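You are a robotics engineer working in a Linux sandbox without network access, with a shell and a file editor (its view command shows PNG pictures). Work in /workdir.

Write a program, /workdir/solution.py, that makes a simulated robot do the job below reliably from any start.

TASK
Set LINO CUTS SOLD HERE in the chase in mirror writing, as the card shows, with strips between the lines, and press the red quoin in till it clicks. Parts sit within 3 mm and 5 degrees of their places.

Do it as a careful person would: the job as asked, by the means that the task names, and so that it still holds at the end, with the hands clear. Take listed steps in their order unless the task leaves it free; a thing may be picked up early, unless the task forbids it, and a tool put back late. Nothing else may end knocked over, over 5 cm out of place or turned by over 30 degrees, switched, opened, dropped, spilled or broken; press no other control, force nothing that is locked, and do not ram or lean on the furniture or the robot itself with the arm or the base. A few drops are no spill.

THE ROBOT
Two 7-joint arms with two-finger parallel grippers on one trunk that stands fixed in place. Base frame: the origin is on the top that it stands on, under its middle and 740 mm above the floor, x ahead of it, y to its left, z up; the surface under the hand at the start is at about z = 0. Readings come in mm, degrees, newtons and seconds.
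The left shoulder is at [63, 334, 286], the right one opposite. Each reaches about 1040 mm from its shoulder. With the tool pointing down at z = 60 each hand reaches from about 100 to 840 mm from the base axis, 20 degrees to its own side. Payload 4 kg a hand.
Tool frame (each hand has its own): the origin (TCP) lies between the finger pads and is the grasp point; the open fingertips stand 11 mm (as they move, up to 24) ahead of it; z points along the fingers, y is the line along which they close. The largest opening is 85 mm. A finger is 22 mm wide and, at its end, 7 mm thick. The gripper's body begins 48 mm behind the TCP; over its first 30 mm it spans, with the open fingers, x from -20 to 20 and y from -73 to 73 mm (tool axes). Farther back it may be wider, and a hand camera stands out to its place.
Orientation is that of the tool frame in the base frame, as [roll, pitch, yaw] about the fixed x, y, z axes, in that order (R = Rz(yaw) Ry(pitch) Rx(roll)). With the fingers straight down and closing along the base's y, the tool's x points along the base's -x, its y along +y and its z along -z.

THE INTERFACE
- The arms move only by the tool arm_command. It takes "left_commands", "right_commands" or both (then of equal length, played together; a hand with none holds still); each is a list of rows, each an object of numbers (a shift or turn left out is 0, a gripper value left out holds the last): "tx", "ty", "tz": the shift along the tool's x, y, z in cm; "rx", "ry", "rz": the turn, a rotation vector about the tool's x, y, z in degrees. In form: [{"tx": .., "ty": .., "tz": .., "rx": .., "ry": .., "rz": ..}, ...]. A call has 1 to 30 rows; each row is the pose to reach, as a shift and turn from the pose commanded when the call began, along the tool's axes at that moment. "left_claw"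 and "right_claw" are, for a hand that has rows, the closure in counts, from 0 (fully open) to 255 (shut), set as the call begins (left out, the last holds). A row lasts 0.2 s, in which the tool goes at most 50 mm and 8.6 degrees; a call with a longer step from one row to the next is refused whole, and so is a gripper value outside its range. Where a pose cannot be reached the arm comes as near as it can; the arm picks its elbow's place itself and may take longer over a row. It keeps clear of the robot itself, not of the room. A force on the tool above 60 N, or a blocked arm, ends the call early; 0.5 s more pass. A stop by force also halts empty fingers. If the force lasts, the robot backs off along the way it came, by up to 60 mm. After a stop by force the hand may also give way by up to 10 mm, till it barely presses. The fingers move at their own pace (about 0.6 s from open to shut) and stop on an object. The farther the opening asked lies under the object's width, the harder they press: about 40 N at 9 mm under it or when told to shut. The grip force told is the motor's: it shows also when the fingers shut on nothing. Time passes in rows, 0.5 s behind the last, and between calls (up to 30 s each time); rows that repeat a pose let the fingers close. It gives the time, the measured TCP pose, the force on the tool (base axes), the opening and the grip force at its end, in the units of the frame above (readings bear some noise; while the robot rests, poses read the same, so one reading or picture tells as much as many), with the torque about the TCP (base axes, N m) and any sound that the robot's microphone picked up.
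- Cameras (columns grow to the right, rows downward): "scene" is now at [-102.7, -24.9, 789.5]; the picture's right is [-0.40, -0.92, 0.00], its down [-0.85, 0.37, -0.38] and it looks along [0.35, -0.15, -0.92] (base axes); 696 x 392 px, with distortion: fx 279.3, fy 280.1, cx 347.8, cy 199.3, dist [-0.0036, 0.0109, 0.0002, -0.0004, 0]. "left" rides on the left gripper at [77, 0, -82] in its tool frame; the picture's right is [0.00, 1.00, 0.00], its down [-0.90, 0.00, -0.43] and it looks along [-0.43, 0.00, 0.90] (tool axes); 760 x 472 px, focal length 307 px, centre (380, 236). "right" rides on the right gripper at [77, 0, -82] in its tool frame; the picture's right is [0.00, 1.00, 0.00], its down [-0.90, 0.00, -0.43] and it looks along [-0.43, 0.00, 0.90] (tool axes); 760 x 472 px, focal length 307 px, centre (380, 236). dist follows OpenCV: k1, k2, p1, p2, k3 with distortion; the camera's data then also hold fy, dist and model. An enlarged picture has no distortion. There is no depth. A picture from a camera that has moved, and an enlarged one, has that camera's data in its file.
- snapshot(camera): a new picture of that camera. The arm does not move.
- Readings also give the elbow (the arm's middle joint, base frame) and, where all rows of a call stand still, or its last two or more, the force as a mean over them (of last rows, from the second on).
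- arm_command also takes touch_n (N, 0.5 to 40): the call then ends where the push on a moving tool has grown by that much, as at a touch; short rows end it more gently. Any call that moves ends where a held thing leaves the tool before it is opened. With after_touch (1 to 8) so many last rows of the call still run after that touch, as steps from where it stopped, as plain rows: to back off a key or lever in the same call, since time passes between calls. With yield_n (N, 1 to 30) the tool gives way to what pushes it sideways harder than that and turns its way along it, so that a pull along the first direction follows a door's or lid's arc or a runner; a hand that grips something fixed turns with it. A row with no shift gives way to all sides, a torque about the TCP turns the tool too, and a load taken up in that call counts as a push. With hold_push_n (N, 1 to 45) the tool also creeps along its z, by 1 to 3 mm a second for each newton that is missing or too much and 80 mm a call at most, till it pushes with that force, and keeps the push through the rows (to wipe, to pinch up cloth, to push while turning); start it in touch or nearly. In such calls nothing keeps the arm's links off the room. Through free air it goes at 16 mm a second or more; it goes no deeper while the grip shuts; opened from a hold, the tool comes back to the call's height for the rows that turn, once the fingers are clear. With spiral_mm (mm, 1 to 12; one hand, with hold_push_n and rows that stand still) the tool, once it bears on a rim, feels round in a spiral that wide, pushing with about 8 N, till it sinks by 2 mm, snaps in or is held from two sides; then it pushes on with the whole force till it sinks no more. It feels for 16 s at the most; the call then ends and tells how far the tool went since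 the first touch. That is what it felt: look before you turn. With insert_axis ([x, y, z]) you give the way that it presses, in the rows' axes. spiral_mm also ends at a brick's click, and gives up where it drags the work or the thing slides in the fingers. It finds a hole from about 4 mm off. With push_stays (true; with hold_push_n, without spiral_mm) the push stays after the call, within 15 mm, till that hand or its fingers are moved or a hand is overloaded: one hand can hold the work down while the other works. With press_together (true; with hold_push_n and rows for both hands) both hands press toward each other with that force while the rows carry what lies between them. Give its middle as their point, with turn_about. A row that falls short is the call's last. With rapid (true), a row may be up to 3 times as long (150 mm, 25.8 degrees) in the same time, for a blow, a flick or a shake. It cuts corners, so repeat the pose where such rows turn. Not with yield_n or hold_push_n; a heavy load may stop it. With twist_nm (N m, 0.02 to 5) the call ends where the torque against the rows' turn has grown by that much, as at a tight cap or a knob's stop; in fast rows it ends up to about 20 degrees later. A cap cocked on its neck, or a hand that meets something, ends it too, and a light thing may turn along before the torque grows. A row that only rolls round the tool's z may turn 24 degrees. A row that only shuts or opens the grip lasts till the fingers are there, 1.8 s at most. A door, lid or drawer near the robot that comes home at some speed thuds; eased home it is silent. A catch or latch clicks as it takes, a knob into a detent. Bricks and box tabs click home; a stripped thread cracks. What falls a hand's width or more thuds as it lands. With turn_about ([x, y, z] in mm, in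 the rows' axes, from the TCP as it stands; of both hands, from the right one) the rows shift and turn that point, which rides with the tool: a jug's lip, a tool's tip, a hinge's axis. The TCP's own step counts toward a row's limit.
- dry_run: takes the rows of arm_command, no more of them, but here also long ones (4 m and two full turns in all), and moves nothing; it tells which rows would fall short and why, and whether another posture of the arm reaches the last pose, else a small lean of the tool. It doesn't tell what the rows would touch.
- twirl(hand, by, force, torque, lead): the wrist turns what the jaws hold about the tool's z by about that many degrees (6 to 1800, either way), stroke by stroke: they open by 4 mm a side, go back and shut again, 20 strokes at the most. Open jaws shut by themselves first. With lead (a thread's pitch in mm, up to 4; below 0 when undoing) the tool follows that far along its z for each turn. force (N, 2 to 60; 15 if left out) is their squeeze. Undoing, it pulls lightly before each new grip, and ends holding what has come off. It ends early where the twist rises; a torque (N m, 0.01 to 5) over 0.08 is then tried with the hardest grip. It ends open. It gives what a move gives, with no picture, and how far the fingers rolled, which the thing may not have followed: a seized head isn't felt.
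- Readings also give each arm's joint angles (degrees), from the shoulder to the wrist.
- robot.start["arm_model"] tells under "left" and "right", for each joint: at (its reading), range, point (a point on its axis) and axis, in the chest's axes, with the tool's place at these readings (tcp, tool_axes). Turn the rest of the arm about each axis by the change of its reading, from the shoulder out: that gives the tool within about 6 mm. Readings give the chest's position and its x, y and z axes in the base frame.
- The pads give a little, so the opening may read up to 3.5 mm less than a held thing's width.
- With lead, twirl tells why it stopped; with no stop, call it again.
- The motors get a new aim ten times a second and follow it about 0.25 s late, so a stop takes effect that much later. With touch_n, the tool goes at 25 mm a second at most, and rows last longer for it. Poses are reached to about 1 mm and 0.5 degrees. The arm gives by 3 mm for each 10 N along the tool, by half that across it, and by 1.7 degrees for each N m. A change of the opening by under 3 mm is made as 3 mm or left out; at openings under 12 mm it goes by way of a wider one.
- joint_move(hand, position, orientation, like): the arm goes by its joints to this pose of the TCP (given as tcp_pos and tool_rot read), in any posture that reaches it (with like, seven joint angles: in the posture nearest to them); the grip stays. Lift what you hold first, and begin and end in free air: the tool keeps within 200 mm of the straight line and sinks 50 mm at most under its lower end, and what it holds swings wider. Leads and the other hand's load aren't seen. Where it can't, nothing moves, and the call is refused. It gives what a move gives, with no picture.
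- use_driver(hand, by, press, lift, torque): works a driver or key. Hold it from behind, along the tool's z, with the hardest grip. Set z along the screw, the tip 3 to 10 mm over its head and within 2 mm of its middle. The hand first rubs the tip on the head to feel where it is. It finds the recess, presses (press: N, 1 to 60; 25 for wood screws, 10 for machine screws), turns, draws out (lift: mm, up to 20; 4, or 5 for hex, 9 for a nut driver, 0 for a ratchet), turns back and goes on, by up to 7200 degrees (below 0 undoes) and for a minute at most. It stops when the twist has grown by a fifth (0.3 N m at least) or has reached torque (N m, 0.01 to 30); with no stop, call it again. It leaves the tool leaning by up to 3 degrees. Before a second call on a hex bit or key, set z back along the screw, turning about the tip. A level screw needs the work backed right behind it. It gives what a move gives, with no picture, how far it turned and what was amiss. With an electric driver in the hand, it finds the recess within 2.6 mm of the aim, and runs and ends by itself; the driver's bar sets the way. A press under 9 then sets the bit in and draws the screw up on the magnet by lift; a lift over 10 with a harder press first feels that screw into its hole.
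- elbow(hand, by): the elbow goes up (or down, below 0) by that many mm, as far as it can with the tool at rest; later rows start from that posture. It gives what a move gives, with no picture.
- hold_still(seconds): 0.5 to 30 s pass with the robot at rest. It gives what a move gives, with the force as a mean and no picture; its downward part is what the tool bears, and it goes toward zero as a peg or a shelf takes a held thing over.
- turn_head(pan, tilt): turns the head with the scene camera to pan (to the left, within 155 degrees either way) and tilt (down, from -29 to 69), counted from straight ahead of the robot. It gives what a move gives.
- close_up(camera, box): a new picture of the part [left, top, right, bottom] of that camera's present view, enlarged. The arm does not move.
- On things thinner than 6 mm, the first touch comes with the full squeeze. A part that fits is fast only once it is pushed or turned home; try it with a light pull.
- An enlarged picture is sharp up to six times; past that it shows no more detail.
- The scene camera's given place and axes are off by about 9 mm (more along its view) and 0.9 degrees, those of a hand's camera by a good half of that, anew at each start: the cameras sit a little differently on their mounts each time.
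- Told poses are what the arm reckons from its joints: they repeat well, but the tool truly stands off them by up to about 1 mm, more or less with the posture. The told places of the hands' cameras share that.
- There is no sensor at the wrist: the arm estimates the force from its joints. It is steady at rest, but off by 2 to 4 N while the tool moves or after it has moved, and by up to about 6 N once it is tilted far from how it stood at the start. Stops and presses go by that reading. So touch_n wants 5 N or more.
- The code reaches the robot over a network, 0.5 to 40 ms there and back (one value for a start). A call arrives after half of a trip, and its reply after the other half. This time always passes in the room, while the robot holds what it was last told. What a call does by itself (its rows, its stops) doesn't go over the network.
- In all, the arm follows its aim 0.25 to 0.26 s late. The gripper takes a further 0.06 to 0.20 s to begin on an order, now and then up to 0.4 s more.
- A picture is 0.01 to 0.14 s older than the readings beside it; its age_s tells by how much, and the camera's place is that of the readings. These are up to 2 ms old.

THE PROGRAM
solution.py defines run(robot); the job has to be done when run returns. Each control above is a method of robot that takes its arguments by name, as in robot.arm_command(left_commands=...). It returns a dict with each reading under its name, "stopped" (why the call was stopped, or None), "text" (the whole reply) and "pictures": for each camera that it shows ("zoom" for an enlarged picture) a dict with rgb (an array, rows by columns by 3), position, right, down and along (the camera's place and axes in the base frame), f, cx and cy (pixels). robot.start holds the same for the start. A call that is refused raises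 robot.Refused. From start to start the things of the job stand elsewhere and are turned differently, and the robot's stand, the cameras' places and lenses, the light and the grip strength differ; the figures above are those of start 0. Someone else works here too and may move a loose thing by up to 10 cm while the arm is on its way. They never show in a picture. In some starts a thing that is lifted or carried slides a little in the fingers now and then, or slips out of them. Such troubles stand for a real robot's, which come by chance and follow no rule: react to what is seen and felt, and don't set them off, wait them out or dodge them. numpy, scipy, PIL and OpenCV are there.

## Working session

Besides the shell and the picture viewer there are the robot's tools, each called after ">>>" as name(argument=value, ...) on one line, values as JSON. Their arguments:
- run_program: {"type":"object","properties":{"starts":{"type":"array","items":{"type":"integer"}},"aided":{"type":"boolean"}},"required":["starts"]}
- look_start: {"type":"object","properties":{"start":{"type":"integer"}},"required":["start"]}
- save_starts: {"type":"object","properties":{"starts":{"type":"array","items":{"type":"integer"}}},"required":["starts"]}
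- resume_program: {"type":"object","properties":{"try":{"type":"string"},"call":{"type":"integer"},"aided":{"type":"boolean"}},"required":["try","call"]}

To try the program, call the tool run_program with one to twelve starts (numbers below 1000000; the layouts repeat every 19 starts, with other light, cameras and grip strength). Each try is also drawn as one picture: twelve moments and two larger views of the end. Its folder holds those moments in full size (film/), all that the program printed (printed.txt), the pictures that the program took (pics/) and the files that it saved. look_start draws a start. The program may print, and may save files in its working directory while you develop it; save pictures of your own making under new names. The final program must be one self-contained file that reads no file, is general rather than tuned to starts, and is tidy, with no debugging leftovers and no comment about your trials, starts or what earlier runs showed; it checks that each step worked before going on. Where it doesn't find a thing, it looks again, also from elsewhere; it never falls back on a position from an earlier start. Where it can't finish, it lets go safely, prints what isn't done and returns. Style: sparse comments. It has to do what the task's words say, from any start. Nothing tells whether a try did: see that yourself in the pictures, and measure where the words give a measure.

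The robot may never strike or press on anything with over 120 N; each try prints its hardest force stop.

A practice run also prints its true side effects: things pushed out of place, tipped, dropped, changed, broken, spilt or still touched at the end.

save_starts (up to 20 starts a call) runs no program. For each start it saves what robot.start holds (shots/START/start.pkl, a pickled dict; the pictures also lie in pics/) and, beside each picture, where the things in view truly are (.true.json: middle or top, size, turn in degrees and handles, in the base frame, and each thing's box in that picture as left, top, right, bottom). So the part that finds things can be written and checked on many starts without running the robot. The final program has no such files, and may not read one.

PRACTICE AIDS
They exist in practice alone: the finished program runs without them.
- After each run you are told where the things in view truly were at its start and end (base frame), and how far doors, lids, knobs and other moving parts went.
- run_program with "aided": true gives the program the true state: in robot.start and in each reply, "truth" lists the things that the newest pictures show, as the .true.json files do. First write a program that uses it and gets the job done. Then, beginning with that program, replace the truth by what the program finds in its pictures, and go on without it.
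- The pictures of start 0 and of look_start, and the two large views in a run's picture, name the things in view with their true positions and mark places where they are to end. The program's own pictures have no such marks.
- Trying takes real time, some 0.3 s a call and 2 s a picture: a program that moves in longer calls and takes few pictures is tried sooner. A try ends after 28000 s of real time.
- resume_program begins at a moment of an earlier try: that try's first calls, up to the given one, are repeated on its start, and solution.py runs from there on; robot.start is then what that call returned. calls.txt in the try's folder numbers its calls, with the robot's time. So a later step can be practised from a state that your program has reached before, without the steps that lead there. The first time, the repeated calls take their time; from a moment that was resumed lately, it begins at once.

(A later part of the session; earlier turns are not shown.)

```bash
cd /workdir; ls; ls dev dev/src runs; wc -l dev/src/*; cat dev/build.py dev/ed.py dev/debug.py
```

```text
dev
pics
runs
shots
solution.py
start0
dev:
base.py
build.py
col.py
debug.py
ed.py
fit0.py
fit1.py
fit2.py
gl.py
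lib.py
m.py
mock.py
mockall.sh
src
t1.py
t10.py
t11.py
t12.py
t13.py
t14.py
t15.py
t16.py
t2.py
t3.py
t4.py
t5.py
t6.py
t7.py
t8.py
t9.py
v1_debug.py
world0.pkl
world1.pkl
world10.pkl
world11.pkl
world12.pkl
world13.pkl
world14.pkl
world15.pkl
world16.pkl
world17.pkl
world18.pkl
world2.pkl
world3.pkl
world4.pkl
world5.pkl
world6.pkl
world7.pkl
world8.pkl
world9.pkl

dev/src:
a_model.py
b_vision.py
c_room.py
d_arm.py
e_plan.py
f_job.py

runs:
002_start1
003_start6
004_start6
005_start6
006_start6
007_start6
008_start6
009_start6
010_start6
011_start0
011_start1
011_start2
011_start5
012_start2
012_start6
013_start12
013_start17
013_start9
014_start0
  203 dev/src/a_model.py
  329 dev/src/b_vision.py
  122 dev/src/c_room.py
  242 dev/src/d_arm.py
   94 dev/src/e_plan.py
  406 dev/src/f_job.py
 1396 total
import glob,sys
s=''.join(open(f).read() for f in sorted(glob.glob('/workdir/dev/src/*.py')))
for extra in sys.argv[1:]: s+='\n\n'+open('/workdir/dev/'+extra+'.py').read()
compile(s,'solution.py','exec'); open('/workdir/solution.py','w').write(s); print(len(s.splitlines()),'lines')
def sub(f,a,b):
    s=open(f).read(); assert s.count(a)==1,(f,a,s.count(a)); open(f,'w').write(s.replace(a,b))
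def between(f,a,b,new):
    s=open(f).read(); i=s.index(a); j=s.index(b,i) if b else len(s); open(f,'w').write(s[:i]+new+s[j:])
M='dev/src/a_model.py'; V='dev/src/b_vision.py'; R='dev/src/c_room.py'; A='dev/src/d_arm.py'; P='dev/src/e_plan.py'; J='dev/src/f_job.py'; D='dev/debug.py'
import time, pickle, traceback
np.set_printoptions(suppress=True, precision=2, linewidth=200)
_LOG = open('log.txt', 'w'); _N = [0]; _T0 = time.time(); _POSES = {}
def log(*a): print(f'[{_N[0]} {time.time()-_T0:.0f}s]', *a, file=_LOG, flush=True)
class _Robot:
    def __init__(s, r): s.r = r; s.start = r.start; s.Refused = r.Refused; s.truth = r.start.get('truth')
    def __getattr__(s, name):
        def call(**kw):
            _N[0] += 1
            reply = getattr(s.r, name)(**kw)
            if reply.get('truth'): s.truth = reply['truth']
            if name in ('snapshot', 'close_up'): _POSES[_N[0]] = (name, kw, {k: v for k, v in reply.items() if k not in ('pictures', 'text')})
            extra = {k: v for k, v in reply.items() if not k.startswith(('left', 'right', 'chest', 'head', 'stopped in')) and k not in ('text', 'pictures', 'clock', 'truth') and v}
            if name == 'elbow': log('    elbow', np.round(reply[kw['hand']+'_joint angles']).astype(int), reply[kw['hand']+'_tcp_pos'], extra or '')
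            if name == 'arm_command':
                h = 'left' if 'left_commands' in kw else 'right'
                log('   ', h[0], len(kw[h+'_commands']), {k: v for k, v in kw.items() if 'commands' not in k} or '', reply[h+'_tcp_pos'], reply[h+'_tool_rot'], 'F', reply[h+'_contact_force'], 'gap', reply[h+'_finger_gap'], 'q', np.round(reply[h+'_joint angles']).astype(int), extra or '')
            return reply
        return call
def _trace(cls, name, show=lambda *a, **k: '', after=lambda r, *a, **k: ''):
    f = getattr(cls, name)
    def g(*a, **k):
        log(name, show(*a, **k))
        r = f(*a, **k)
        t = after(r, *a, **k)
        if t: log(name, '->', t)
        return r
    setattr(cls, name, g)
def _p(pose): return np.r_[pose[:3, 3], yaw_of(pose)].round(1)
def _parts(job): return ' '.join(f'{p.kind}({p.pose[0,3]:.0f},{p.pose[1,3]:.0f},{yaw_of(p.pose):.0f})' for p in job.room.loose)
_trace(Job, 'calibrate_hand', lambda j, a: a.side, lambda r, j, a: f'{a.camera.fix} {_p(j.room.chase)}')
_trace(Job, 'get_bearings', after=lambda r, j: f'scene {j.scene.fix} boards { {k: _p(v) for k, v in j.room.boards.items()} } wall {_p(j.room.wall)}')
_trace(Job, 'look_around', lambda j, c: c.name, lambda r, j, c: f'{len(j.room.loose)} {_parts(j)} unclear {[p[:2].round().tolist() for p in j.unclear]}')
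_trace(Job, 'search', lambda j: j.missing())
_trace(Job, 'find_card')
_trace(Job, 'fetch', lambda j, p: p[0].kind)
_trace(Job, 'approach', lambda j, a, g: f'{a.side} {g.part.kind} {_p(g.part.pose)} tool {state_of(g.part.pose @ g.pose).round()} open {g.opening}', lambda r, j, a, g: f'{r} {_p(g.part.pose)}')
_trace(Job, 'put_down', lambda j, a, p: _p(p))
_trace(Job, 'place', lambda j, a, s, *r: s.kind)
_trace(Job, 'empty_hand')
_fit = View.fit; _SH = []
def _logged_fit(self, edges, pose, reaches, freedom=(50, 50, 0, 0, 0, 30)):
    r = _fit(self, edges, pose, reaches, freedom); _SH.append(float(r[1]))
    who = traceback.extract_stack(limit=2)[0].name
    if who == 'sits_at': log('  SET', len(edges), untwist(relative(pose, r[0]))[[0, 1, 5]], round(r[1], 2))
    if who in ('see_chase',) and len(reaches) == 2 and reaches[0] == 2: log('  fit', who, untwist(relative(pose, r[0])), round(r[1], 2))
    return r
View.fit = _logged_fit
_held = Arm.see_held
def _seen(self):
    before = self.held.pose.copy(); first = self.seen is None
    try: _held(self)
    finally: log('  HELD', 'first' if first else 'later', self.held.kind, untwist(relative(before, self.held.pose)), [round(x, 2) for x in _SH[-(1 if first else 8):]])
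Arm.see_held = _seen
_print = print
def print(*a, **k):
    if 'file' not in k: log('PRINT', *a)
    _print(*a, **k)
_run = run
def run(robot):
    try: _run(_Robot(robot))
    finally: pickle.dump(_POSES, open('poses.pkl', 'wb'))
    _print(f'calls {_N[0]}, {time.time()-_T0:.0f} s')
```

```bash
cd /workdir; cat dev/src/a_model.py dev/src/b_vision.py
```

```text
"""Sets LINO CUTS SOLD HERE in the chase, strips between the lines, and presses the quoin in.

Lengths are in mm and angles in degrees; poses are 4x4 matrices. A part's frame lies in the
middle of its underside, with y toward the top of its letter. The chase's y points to its handle.
"""
from collections import Counter
from functools import lru_cache
from itertools import product

import cv2
import numpy as np
from scipy.ndimage import gaussian_filter1d, maximum_filter
from scipy.optimize import least_squares
from scipy.spatial.transform import Rotation

LINES = ("LINO", "CUTS", "SOLD", "HERE")
WIDTH = dict(C=25, D=26, E=23, H=28, I=16, L=24, N=32, O=28, R=26, S=22, T=25, U=28)
BODY, FACE, STROKE = 20.0, 23.0, 4.4
SIZE = {letter: (width, 30, BODY) for letter, width in WIDTH.items()}
SIZE.update(strip=(100, 16, 12), quoin=(100, 22, 14))
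KNOB = (44, 12, 29)
SYMMETRIC = ("H", "I", "N", "O", "S", "strip", "quoin")
OUTER, INNER, RIM, BED = (64.4, 109.6), (50.7, 96.0), 18.0, 6.0
MARK, HANDLE = -74.2, 142.0
BOARDS, LEAN = dict(sheet=(416, 298), card=(200, 328)), 30.0
SHELF_DEPTH, SHELF_HEIGHT = 150.0, 750.0
DOWN = np.diag([-1.0, 1.0, -1.0, 1.0])


class Trouble(Exception):
    """A step did not work, but may when it is tried again."""


class Lost(Exception):
    """The job cannot go on."""


# ---------------------------------------------------------------- geometry

def frame(x=0.0, y=0.0, z=0.0, yaw=0.0, pitch=0.0, roll=0.0):
    pose = np.eye(4)
    pose[:3, :3] = Rotation.from_euler("xyz", [roll, pitch, yaw], degrees=True).as_matrix()
    pose[:3, 3] = x, y, z
    return pose


def twist(vector):
    pose = frame(*vector[:3])
    pose[:3, :3] = Rotation.from_rotvec(vector[3:], degrees=True).as_matrix()
    return pose


def untwist(pose):
    return np.r_[pose[:3, 3], Rotation.from_matrix(pose[:3, :3]).as_rotvec(degrees=True)]


def relative(base, pose):
    return np.linalg.inv(base) @ pose


def apply(pose, points):
    return np.asarray(points, float) @ pose[:3, :3].T + pose[:3, 3]


def yaw_of(pose):
    return np.degrees(np.arctan2(pose[1, 0], pose[0, 0]))


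def apart(a, b):
    return np.linalg.norm(a[:2, 3] - b[:2, 3])


def wrap(angle):
    return (angle + 180) % 360 - 180


def unit(vectors):
    return vectors / np.maximum(np.linalg.norm(vectors, axis=-1, keepdims=True), 1e-9)


def ramp(value, low, high):
    return np.clip((value - low) / (high - low), 0, 1)


def box_distance(points, low, high):
    outside = np.maximum(np.asarray(low) - points, points - np.asarray(high))
    return np.linalg.norm(np.maximum(outside, 0), axis=-1) + np.minimum(outside.max(-1), 0)


def fingertip(gap):
    """How far the fingertips stand ahead of the TCP at this opening."""
    return np.sqrt(57.15 ** 2 - (gap / 2 - 4.9) ** 2) - 32.4


# ---------------------------------------------------------------- shapes of the parts

def arc(x, y, rx, ry, start, end):
    angles = np.radians(np.linspace(start, end, 13))
    return list(zip(x + rx * np.cos(angles), y + ry * np.sin(angles)))


def strokes(letter):
    """Middle lines of a letter as it is seen on its block, that is mirrored."""
    a, h, top = WIDTH[letter] / 2 - 4.7, 10.3, 12.5
    side = a + STROKE / 2
    stem, left = [(a, -top), (a, top)], [(-a, -top), (-a, top)]
    hook = [(-6.75, 6.7)] + arc(0, 5.15, a, 5.15, 135, -90)
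    bow = [(-8.4, 5.6)] + arc(0, 2.5, a, a, 130, 0)
    return {
        "C": [bow + [(x, -y) for x, y in bow[::-1]]],
        "D": [stem, [(a, h)] + arc(0, 2, a, a, 90, 180) + arc(0, -2, a, a, 180, 270) + [(a, -h)]],
        "E": [stem, [(a, h), (-side, h)], [(a, 0), (-6.3, 0)], [(a, -h), (-side, -h)]],
        "H": [stem, left, [(-a, 0), (a, 0)]],
        "I": [[(0, -top), (0, top)]],
        "L": [stem, [(a, -h), (-side, -h)]],
        "N": [stem, left, [(-a, -10.5), (a, 10.5)]],
        "O": [arc(0, 1, a, a, 0, 180) + arc(0, -1, a, a, 180, 360) + [(a, 1)]],
        "R": [stem, [(a, h)] + arc(-2.3, 4.7, 5.6, 5.6, 90, 270) + [(a, -0.9)], [(0, -0.9), (-8.8, -11.3)]],
        "S": [hook + [(-x, -y) for x, y in hook[-2::-1]]],
        "T": [[(-side, h), (side, h)], [(0, h), (0, -top)]],
        "U": [[(-a, top)] + arc(0, -1, a, a, 180, 360) + [(a, top)]],
    }[letter]


@lru_cache(None)
def glyph(letter):
    """The letter as a picture of 0.1 mm a pixel; rows run along y and the middle is at 200."""
    picture = np.zeros((401, 401), np.uint8)
    y, x = (np.mgrid[:401, :401] - 200) / 10
    for line in strokes(letter):
        line = np.array(line)
        for start, end in zip(line, line[1:]):
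            u, v = unit(end - start)
            along = (x - start[0]) * u + (y - start[1]) * v
            across = (x - start[0]) * v - (y - start[1]) * u
            picture[(along >= 0) & (along <= np.linalg.norm(end - start)) & (abs(across) <= STROKE / 2)] = 1
        for joint in line[1:-1]:
            picture[np.hypot(x - joint[0], y - joint[1]) <= STROKE / 2] = 1
    return picture.astype(np.float32)


def sample(picture, pixels):
    maps = np.asarray(pixels, np.float32).reshape(-1, pixels.shape[-2], 2)
    values = cv2.remap(picture, maps, None, cv2.INTER_LINEAR, borderMode=cv2.BORDER_REPLICATE)
    return values.reshape(pixels.shape[:-1] + picture.shape[2:])


# Mixes of red, green and blue that rise across an edge, going outward.
INTO_WOOD, OFF_WOOD, OFF_RED = (1, -0.2, -0.8), (-1, 0.8, 0.2), (-1, 1.2, 0)
INTO_GREEN, LIGHTER, DARKER = (-0.5, 1, -0.5), (0.33, 0.33, 0.33), (-0.33, -0.33, -0.33)


def edge(points, normals, near, far, mix):
    """Rows of x, y, the normal, the edge's height on a side facing the camera or away, and the mix."""
    return np.c_[points, normals, np.tile([near, far, *mix], (len(points), 1))]


def rectangle(half_x, half_y, step):
    points, normals = [], []
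    for sign in (-1, 1):
        for x in np.linspace(1.5 - half_x, half_x - 1.5, max(8, int(2 * half_x / step))):
            points.append((x, sign * half_y)), normals.append((0, sign))
        for y in np.linspace(1.5 - half_y, half_y - 1.5, max(8, int(2 * half_y / step))):
            points.append((sign * half_x, y)), normals.append((sign, 0))
    return np.array(points), np.array(normals, float)


@lru_cache(None)
def letter_edges(letter):
    soft = cv2.GaussianBlur(glyph(letter), (0, 0), 3)
    contours = cv2.findContours((soft > 0.5).astype(np.uint8), cv2.RETR_LIST, cv2.CHAIN_APPROX_NONE)[0]
    pixels = np.vstack([contour[::8, 0] for contour in contours])
    column, row = pixels.T
    slope = np.stack([part[row, column] for part in np.gradient(soft)[::-1]], axis=1)
    steep = np.linalg.norm(slope, axis=1)
    points = (pixels - unit(slope) * ((soft[row, column] - 0.5) / steep)[:, None] - 200) / 10
    return edge(points, -unit(slope), BODY, FACE, INTO_WOOD)[steep > 0.93 * np.median(steep)]


@lru_cache(None)
def part_edges(kind):
    x, y, z = SIZE[kind]
    if kind in WIDTH:
        return np.vstack([letter_edges(kind), edge(*rectangle(x / 2, y / 2, 1.5), 0, z, OFF_WOOD)])
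    points, normals = rectangle(x / 2, y / 2, 1.5)
    keep = (abs(points[:, 0]) > 30) | (kind == "strip")
    return edge(points[keep], normals[keep], 0, z, OFF_RED)


def chase_edges(filled_to=INNER[1]):
    """The top edges of the rim; its foot is lost in shadow."""
    points, normals = rectangle(*OUTER, 2.5)
    free = (normals[:, 1] < 1) | (abs(points[:, 0]) > 40)
    points, normals = points[free], normals[free]
    outer = [edge(points, normals, RIM, np.nan, DARKER), edge(points, normals, np.nan, RIM, INTO_GREEN)]
    points, normals = rectangle(*INNER, 2.5)
    free = (points[:, 1] < filled_to - 25) | (filled_to >= INNER[1])
    return np.vstack(outer + [edge(points[free], normals[free], np.nan, RIM, LIGHTER)])


def on_board(across, up):
    across, up = np.broadcast_arrays(across, up)
    return np.stack([across, up * np.sin(np.radians(LEAN)), 3 + up * np.cos(np.radians(LEAN))], axis=-1)


# ---------------------------------------------------------------- vision

def white_balance(rgb):
    """Gains that bring the green table to a standard colour; None if too little of it shows."""
    pixels = cv2.blur(rgb, (3, 3))[::3, ::3].reshape(-1, 3).astype(np.float32)
    red, green, blue = pixels.T
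    table = (green > 1.05 * red) & (green > 1.06 * blue) & (green > 30)
    if table.mean() < 0.08:
        return None
    return (np.array([135, 160, 128]) / np.median(pixels[table], axis=0)).astype(np.float32)


def colours(rgb):
    """Soft masks of the colours that matter."""
    red, green, blue = np.moveaxis(rgb + 4, -1, 0)
    a, b = np.log(red / green), np.log(blue / green)
    table = np.minimum(ramp(-a, 0.05, 0.11), ramp(-b, 0.06, 0.14))
    warm, hue = ramp(a - b, 0.22, 0.4) * (1 - table), (green - blue) / np.maximum(red - blue, 1)
    grey, yellow, crimson = 1 - table - warm, ramp(hue, 0.42, 0.5), ramp(-hue, -0.24, -0.16)
    return dict(table=table, wood=warm * yellow, strip=warm * (1 - yellow - crimson), quoin=warm * crimson, grey=grey,
                dark=grey * ramp(-green, -175, -145), paper=grey * ramp(green, 105, 145), bright=(red - 0.6 * blue) / 160)


class View:
    """A picture with its camera, corrected by `fix` in the camera's own axes."""

    def __init__(self, picture, fix, gains):
        self.rgb = picture["rgb"].astype(np.float32) * gains
        self.told = frame(*picture["position"])
        self.told[:3, :3] = np.column_stack([picture[axis] for axis in ("right", "down", "along")])
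        self.pose = self.told @ twist(fix)
        self.focal = np.array([picture["f"], picture.get("fy", picture["f"])])
        self.centre = np.array([picture["cx"], picture["cy"]]) - 0.5
        self.radial = picture.get("dist", (0, 0))[:2]
        self.clear = np.zeros(self.rgb.shape[:2], np.float32)
        self.clear[2:-2, 2:-2] = 1

    def project(self, points, pose=None):
        pose = self.pose if pose is None else pose
        local = (points - pose[:3, 3]) @ pose[:3, :3]
        flat = local[..., :2] / np.maximum(local[..., 2:], 1)
        squared = np.minimum((flat ** 2).sum(-1, keepdims=True), 3)
        flat = flat * (1 + self.radial[0] * squared + self.radial[1] * squared ** 2)
        return np.clip(flat * self.focal + self.centre, -9000, 9000)

    def mask_fingers(self, tool, gap):
        tip = fingertip(gap)
        profile = [(11, 0, tip), (11, 8, tip), (9, 16, tip - 12), (12, 0, tip - 38), (9, 22, tip - 36)]
        links = [(18, 12 - gap / 2, -55), (14, 38 - gap / 12, -55), (16, 0, tip - 40), (14, 26, tip - 36)]
        for side, shape in product((-1, 1), (profile, links)):
            corners = [(s * x, side * (gap / 2 + y), z) for x, y, z in shape for s in (-1, 1)]
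            hull = cv2.convexHull(self.project(apply(tool, corners)).astype(np.int32))
            cv2.fillConvexPoly(self.clear, hull, 0)

    def shows(self, points):
        return sample(self.clear, self.project(np.atleast_2d(points))) > 0.99

    def grain(self, point):
        """Millimetres to a pixel at this point."""
        return max((point - self.pose[:3, 3]) @ self.pose[:3, 2], 1) / self.focal[0]

    def from_above(self, centre, cells, step):
        """Colour masks of the level plane through `centre`; rows run along y, columns along x."""
        ticks = [np.arange(-n, n + 1) * step for n in np.broadcast_to(cells, 2)]
        x, y = np.meshgrid(*ticks)
        points = np.dstack([x, y, 0 * x]) + centre
        pixels = self.project(points)
        soft = cv2.GaussianBlur(self.rgb, (0, 0), float(np.clip(0.35 * step / self.grain(centre), 0.5, 4)))
        seen = sample(self.clear, pixels)
        masks = {name: mask * seen for name, mask in colours(sample(soft, pixels)).items()}
        return dict(masks, seen=seen, points=points)

    def edge_points(self, edges, pose, reach):
        """Looks for the model's edges within `reach`: model points, their pixels, normals, share found."""
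        normals = np.c_[edges[:, 2:4], np.zeros(len(edges))]
        eye = relative(pose, self.pose)[:2, 3]
        facing = ((eye - edges[:, :2]) * edges[:, 2:4]).sum(1) > 0
        model = np.c_[edges[:, :2], np.where(facing, edges[:, 4], edges[:, 5])]
        usable = np.isfinite(model[:, 2])
        model, normals, mix = model[usable], normals[usable], edges[usable, 6:]
        pixels = self.project(apply(pose, model))
        tangent = unit(self.project(apply(pose, model + np.cross(normals, [0, 0, 1]))) - pixels)
        across = tangent[:, ::-1] * [1, -1]
        scale = ((self.project(apply(pose, model + normals)) - pixels) * across).sum(1)
        across, span = across * np.sign(scale)[:, None], np.maximum(abs(scale) * reach, 1.5)
        steps = np.arange(-2 * int(span.max(initial=0).clip(0, 60)) - 10, 0) / 2
        steps = np.r_[steps, 0, -steps[::-1]]
        line = pixels[:, None] + steps[:, None] * across[:, None]
        within = abs(steps) <= span[:, None]
        visible = ((sample(self.clear, line) > 0.99) | ~within).all(1)
        profile = sum(sample(self.rgb, line + k * tangent[:, None]) for k in (-1.5, -0.5, 0.5, 1.5)) / 4
        slope = gaussian_filter1d(np.einsum("nsc,nc->ns", profile, mix), 2.2, axis=1, order=1)
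        best, rows = np.where(within, slope, -np.inf).argmax(1), np.arange(len(model))
        before, peak, after = (slope[rows, np.clip(best + k, 0, len(steps) - 1)] for k in (-1, 0, 1))
        found = visible & (peak >= before) & (peak >= after) & (peak > 0.7)
        offset = steps[best] + 0.25 * (before - after) / np.minimum(before - 2 * peak + after, -1e-6)
        return model[found], (pixels + offset[:, None] * across)[found], across[found], visible

    def fit(self, edges, pose, reaches, freedom=(50, 50, 0, 0, 0, 30)):
        """Moves the pose so that the edges lie on the picture's; gives it and the share that agree."""
        freedom, change = np.array(freedom, float), np.zeros(6)
        grain = self.grain(pose[:3, 3])
        noise = max(0.35, 0.08 / grain)
        for reach in reaches:
            model, pixels, across, visible = self.edge_points(edges, pose @ twist(change), reach)
            if len(model) < 15:
                return pose, 0.0

            def misfit(vector):
                return ((self.project(apply(pose @ twist(vector), model)) - pixels) * across).sum(1)

            for spread in np.maximum(np.array([1, 0.5, 0.25, 0.1]) * reach / grain, 2 * noise):
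                errors = misfit(change)
                jacobian = np.column_stack([(misfit(change + 0.01 * axis) - errors) / 0.01 for axis in np.eye(6)])
                weights = 0.1 / noise ** 2 / (1 + (errors / spread) ** 2) ** 2
                stiffness = 1 / np.maximum(freedom, 1e-5) ** 2
                normal = jacobian.T @ (weights[:, None] * jacobian) + np.diag(stiffness)
                change = change - np.linalg.solve(normal, jacobian.T @ (weights * errors) + stiffness * change)
        agree = (abs(misfit(change)) < max(0.9, 0.45 / grain)).sum()
        return pose @ twist(change), agree / max(visible.sum(), 0.4 * len(visible))


def stencil(kind, x, y):
    """What the colour masks should show over a thing: (mask's name, values, where they count)."""
    def within(half_x, half_y):
        return np.minimum(ramp(half_x - abs(x), -1, 1), ramp(half_y - abs(y), -1, 1))

    if kind == "chase":
        around, whole = within(OUTER[0] + 20, OUTER[1] + 20), within(*OUTER)
        return [("table", 1 - whole, around), ("dark", whole, around - within(*INNER)),
                ("quoin", within(*INNER) * (y < MARK), whole)]
    half_x, half_y = SIZE[kind][0] / 2, SIZE[kind][1] / 2
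    if kind in WIDTH:
        ink = sample(cv2.GaussianBlur(glyph(kind), (0, 0), 8), np.dstack([x, y]) * 10 + 200)
        return [("bright", 1 - ink, within(half_x - 0.5, half_y - 0.5)), ("grey", ink, np.hypot(x, y) < 20)]
    knob = within(KNOB[0] / 2 + 8, 30) * (kind == "quoin")
    return [(kind, within(half_x + 2, half_y + 2), within(half_x + 14, half_y + 14) * (1 - knob))]


@lru_cache(None)
def templates(kinds, cells, step):
    x, y = np.meshgrid(*[np.arange(-cells, cells + 1) * step] * 2)
    labels = [(kind, yaw) for kind in kinds for yaw in range(0, 180 if kind in SYMMETRIC else 360, 5)]
    layers = {}
    for kind, yaw in labels:
        c, s = np.cos(np.radians(yaw)), np.sin(np.radians(yaw))
        for name, values, weight in stencil(kind, c * x + s * y, c * y - s * x):
            weight = weight.ravel() / weight.sum()
            values = values.ravel() - values.ravel() @ weight
            layers.setdefault(name, []).append((weight * values / np.sqrt(weight @ values ** 2), weight))
    return labels, {name: np.array(pairs, np.float32).transpose(1, 2, 0).copy() for name, pairs in layers.items()}


def match(view, kinds, centre, half, slack, step):
    """The kind and pose that correlate best with the picture near `centre`, and how well."""
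    cells, shifts = round(half / step), round(slack / step)
    labels, layers = templates(kinds, cells, step)
    masks, score = view.from_above(centre, cells + shifts, step), 0
    for name, (values, weight) in layers.items():
        windows = np.lib.stride_tricks.sliding_window_view(masks[name], (2 * cells + 1,) * 2)
        windows = windows.reshape((2 * shifts + 1) ** 2, -1).astype(np.float32)
        variance = windows ** 2 @ weight - (windows @ weight) ** 2
        score = score + windows @ values / np.sqrt(variance + 2e-3) / len(layers)
    place, best = np.unravel_index(score.argmax(), score.shape)
    row, column = divmod(place, 2 * shifts + 1)
    kind, yaw = labels[best]
    return kind, frame(centre[0] + (column - shifts) * step, centre[1] + (row - shifts) * step, 0, yaw), score.max()


def spots(view, window):
    """Places amid the table's green that have the colour of a block, a strip or the quoin."""
    low, high = window
    masks = view.from_above(np.r_[(low + high) / 2, 12], np.ceil((high - low) / 6).astype(int), 3.0)
    table = cv2.blur(masks["table"], (31, 31)) / np.maximum(cv2.blur(masks["seen"], (31, 31)), 0.2)
    found = []
    for name, least, spacing in (("wood", 0.2, 11), ("strip", 0.25, 21), ("quoin", 0.25, 21)):
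        density = cv2.GaussianBlur(masks[name], (0, 0), 3)
        peaks = (density == maximum_filter(density, spacing)) & (density > least) & (table > 0.25)
        found += [(name, point) for point in masks["points"][peaks]]
    return found


class Part:
    def __init__(self, kind, pose):
        self.kind, self.pose = kind, pose


def identify(view, name, point):
    """The part that lies at a spot, or None."""
    if name == "wood":
        kind, pose, score = match(view, tuple(WIDTH), np.r_[point[:2], 21.5], 21, 13.5, 1.5)
        reaches = (2.5, 1.5, 1)
    else:
        kind, pose, score = match(view, (name,), np.r_[point[:2], 7], 66, 48, 3.0)
        reaches = (7, 4, 2, 1.2)
    if score < 0.55:
        return None
    fits = [view.fit(part_edges(kind), pose @ frame(yaw=yaw), reaches) for yaw in (range(0, 180, 30) if kind == "O" else [0])]
    pose, share = max(fits, key=lambda fit: fit[1])
    x, y, z = SIZE[kind]
    whole = view.shows(apply(pose, [(i * x / 2, j * y / 3, z) for i, j in product((-1, 1), repeat=2)]))
    if share < 0.55 or whole.sum() < 3:
        return None
    return Part(kind, pose)


def find_again(view, part):
    """Brings a part's pose up to date; whether the view shows it near where it was."""
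    seen = identify(view, "wood" if part.kind in WIDTH else part.kind, part.pose[:3, 3])
    if seen is None:
        pose, share = view.fit(part_edges(part.kind), part.pose, (2.5, 1.5, 1))
        seen = Part(part.kind if share > 0.7 else None, pose)
    if seen.kind == part.kind:
        turned = part.kind in SYMMETRIC and abs(yaw_of(relative(part.pose, seen.pose))) > 90
        part.pose = seen.pose @ frame(yaw=180 * turned)
    return seen.kind == part.kind


def sits_at(view, kind, place):
    """Whether the view shows such a part seated at this place in the chase."""
    pose, share = view.fit(letter_edges(kind) if kind in WIDTH else part_edges(kind), place, (3, 2, 1.2), (5, 5, 0, 0, 0, 5))
    x, y, _, _, _, yaw = abs(untwist(relative(place, pose)))
    return share > 0.5 and (x < 2.6 or kind not in WIDTH) and y < 2.6 and yaw < 4.5


def find_chase(view, near=None, filled_to=INNER[1]):
    """The chase's pose, sought near a place or else at every red spot; None if it does not show."""
    if near is None:
        masks = view.from_above(np.array([450.0, 0, 6]), (130, 170), 5.0)
        density = cv2.GaussianBlur(masks["quoin"], (0, 0), 3) * cv2.blur(masks["dark"], (15, 15))
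        places = masks["points"][(density == maximum_filter(density, 25)) & (density > 0.04)]
    else:
        places = [near[:3, 3]]
    matches = [match(view, ("chase",), np.r_[place[:2], 12], 150, 126, 6.0) for place in places]
    _, pose, score = max(matches, key=lambda found: found[2], default=(None, None, 0))
    if score < 0.5:
        return None
    pose, share = view.fit(chase_edges(filled_to), pose, (9, 5, 3, 1.5))
    return pose if share > 0.45 else None


def find_boards(view):
    """Poses of the two leaning boards, from the edge where paper meets table."""
    masks = colours(cv2.GaussianBlur(view.rgb, (0, 0), 0.8))
    above = view.from_above(np.array([500.0, 0, 3]), (160, 200), 5.0)
    foot = (cv2.blur(above["paper"], (5, 5)) > 0.25) & (cv2.blur(above["table"], (5, 5)) > 0.25)
    places = above["points"][::2, ::2][foot[::2, ::2]] * [1, 1, 0]
    boards = {}
    for name, (width, height) in BOARDS.items():
        across, up = np.linspace(9 - width / 2, width / 2 - 9, 14), np.linspace(10, 0.6 * height, 7)
        sides = np.array([[-1], [1]])
        tests = [("paper", 1, on_board(across, 6)), ("table", 1, on_board(across, 0) - [0, 12, 3]),
                 ("paper", 1, on_board(sides * (width / 2 - 7), up)),
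                 ("paper", -1, on_board(sides * (width / 2 + 9), up)),
                 ("quoin", 1 if name == "card" else -1, on_board(np.linspace(-45, 45, 6), 40))]

        def score(origins, yaw):
            turn = frame(yaw=yaw)
            return sum(sign * sample(masks[colour], view.project(origins[:, None] + apply(turn, points.reshape(-1, 3)))
                                     ).mean(1) for colour, sign, points in tests)

        origins, yaws, best = places, np.arange(0, 360, 4), 0
        for _ in range(2 if len(places) else 0):
            scores = np.array([score(origins, yaw) for yaw in yaws])
            i, j = np.unravel_index(scores.argmax(), scores.shape)
            pose, best = frame(*origins[j], yaws[i]), scores.max()
            origins = origins[j] + [(x, y, 0) for x, y in product(range(-14, 15, 2), repeat=2)]
            yaws = yaws[i] + np.arange(-5, 5.1, 0.5)
        if best > (2.6 if name == "card" else 2.0):
            boards[name] = pose
    return boards


def table_map(view):
    """Where the table's bare top shows, and the points of that map."""
    masks = view.from_above(np.array([400.0, 0, 0]), (200, 240), 5.0)
    bare = cv2.morphologyEx((masks["table"] > 0.4).astype(np.uint8), cv2.MORPH_OPEN, np.ones((5, 5), np.uint8))
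    count, labels, stats, _ = cv2.connectedComponentsWithStats(bare)
    large = [label for label in range(1, count) if stats[label, cv2.CC_STAT_AREA] > 800]
    return np.isin(labels, large).astype(np.uint8), masks["points"]


def table_outline(view):
    bare, points = table_map(view)
    return cv2.approxPolyDP(cv2.convexHull(points[bare > 0][:, :2].astype(np.float32)), 7, True)[:, 0]


def find_wall(view, boards):
    """The wall stands at the table's edge behind the boards; its frame's y points into it."""
    corners = table_outline(view)
    sides = np.roll(corners, -1, axis=0) - corners
    beyond = corners + sides / 2 + 25 * unit(sides)[:, ::-1] * [1, -1]
    lengths = np.linalg.norm(sides, axis=1) * view.shows(np.c_[beyond, np.zeros(len(beyond))])
    yaws = yaw_of(next(iter(boards.values()))) + np.arange(-35, 35, 0.5)
    off = wrap(4 * (np.degrees(np.arctan2(sides[:, 1], sides[:, 0])) - yaws[:, None])) / 4
    turn = frame(yaw=yaws[(np.exp(-(off / 2.5) ** 2) @ lengths).argmax()])
    tops = [apply(pose, on_board(np.array([-0.5, 0.5]) * BOARDS[name][0], BOARDS[name][1]))[:, :2]
            for name, pose in boards.items()]
    return turn @ frame(y=(np.vstack([corners] + tops) @ turn[:2, 1]).max())


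def calibrate(views, seen, known=None):
    """The camera's correction, the chase's pose and the misfit, from views and the chase as each shows it."""
    edges, chase = chase_edges(), seen[0] if known is None else known
    unknown, spread = np.zeros(9), np.r_[[4] * 3, [0.7] * 3, [50 if known is None else 1e-3] * 3]

    def chase_at(values):
        return chase @ frame(values[6], values[7], 0, values[8])

    poses = [view.fit(edges, pose, (4, 3, 1.5), (50, 50, 5, 1, 1, 30))[0] for view, pose in zip(views, seen)]
    for reach in (2, 2, 1.2):
        found = [view.edge_points(edges, pose, reach)[:3] for view, pose in zip(views, poses)]

        def misfit(values):
            errors = [((view.project(apply(chase_at(values), model), view.told @ twist(values[:6])) - pixels)
                       * across).sum(1) * view.grain(chase[:3, 3]) for view, (model, pixels, across) in zip(views, found)]
            return np.concatenate(errors)

        def cost(values):
            errors = misfit(values)
            return np.r_[errors / np.sqrt(1 + abs(errors) / 0.3), values / spread]

        unknown = least_squares(cost, unknown, x_scale=spread).x
        for view in views:
            view.pose = view.told @ twist(unknown[:6])
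        poses = [view.fit(edges, chase_at(unknown), (3, 1.5))[0] for view in views]
    return unknown[:6], chase_at(unknown), np.percentile(abs(misfit(unknown)), 75)
```

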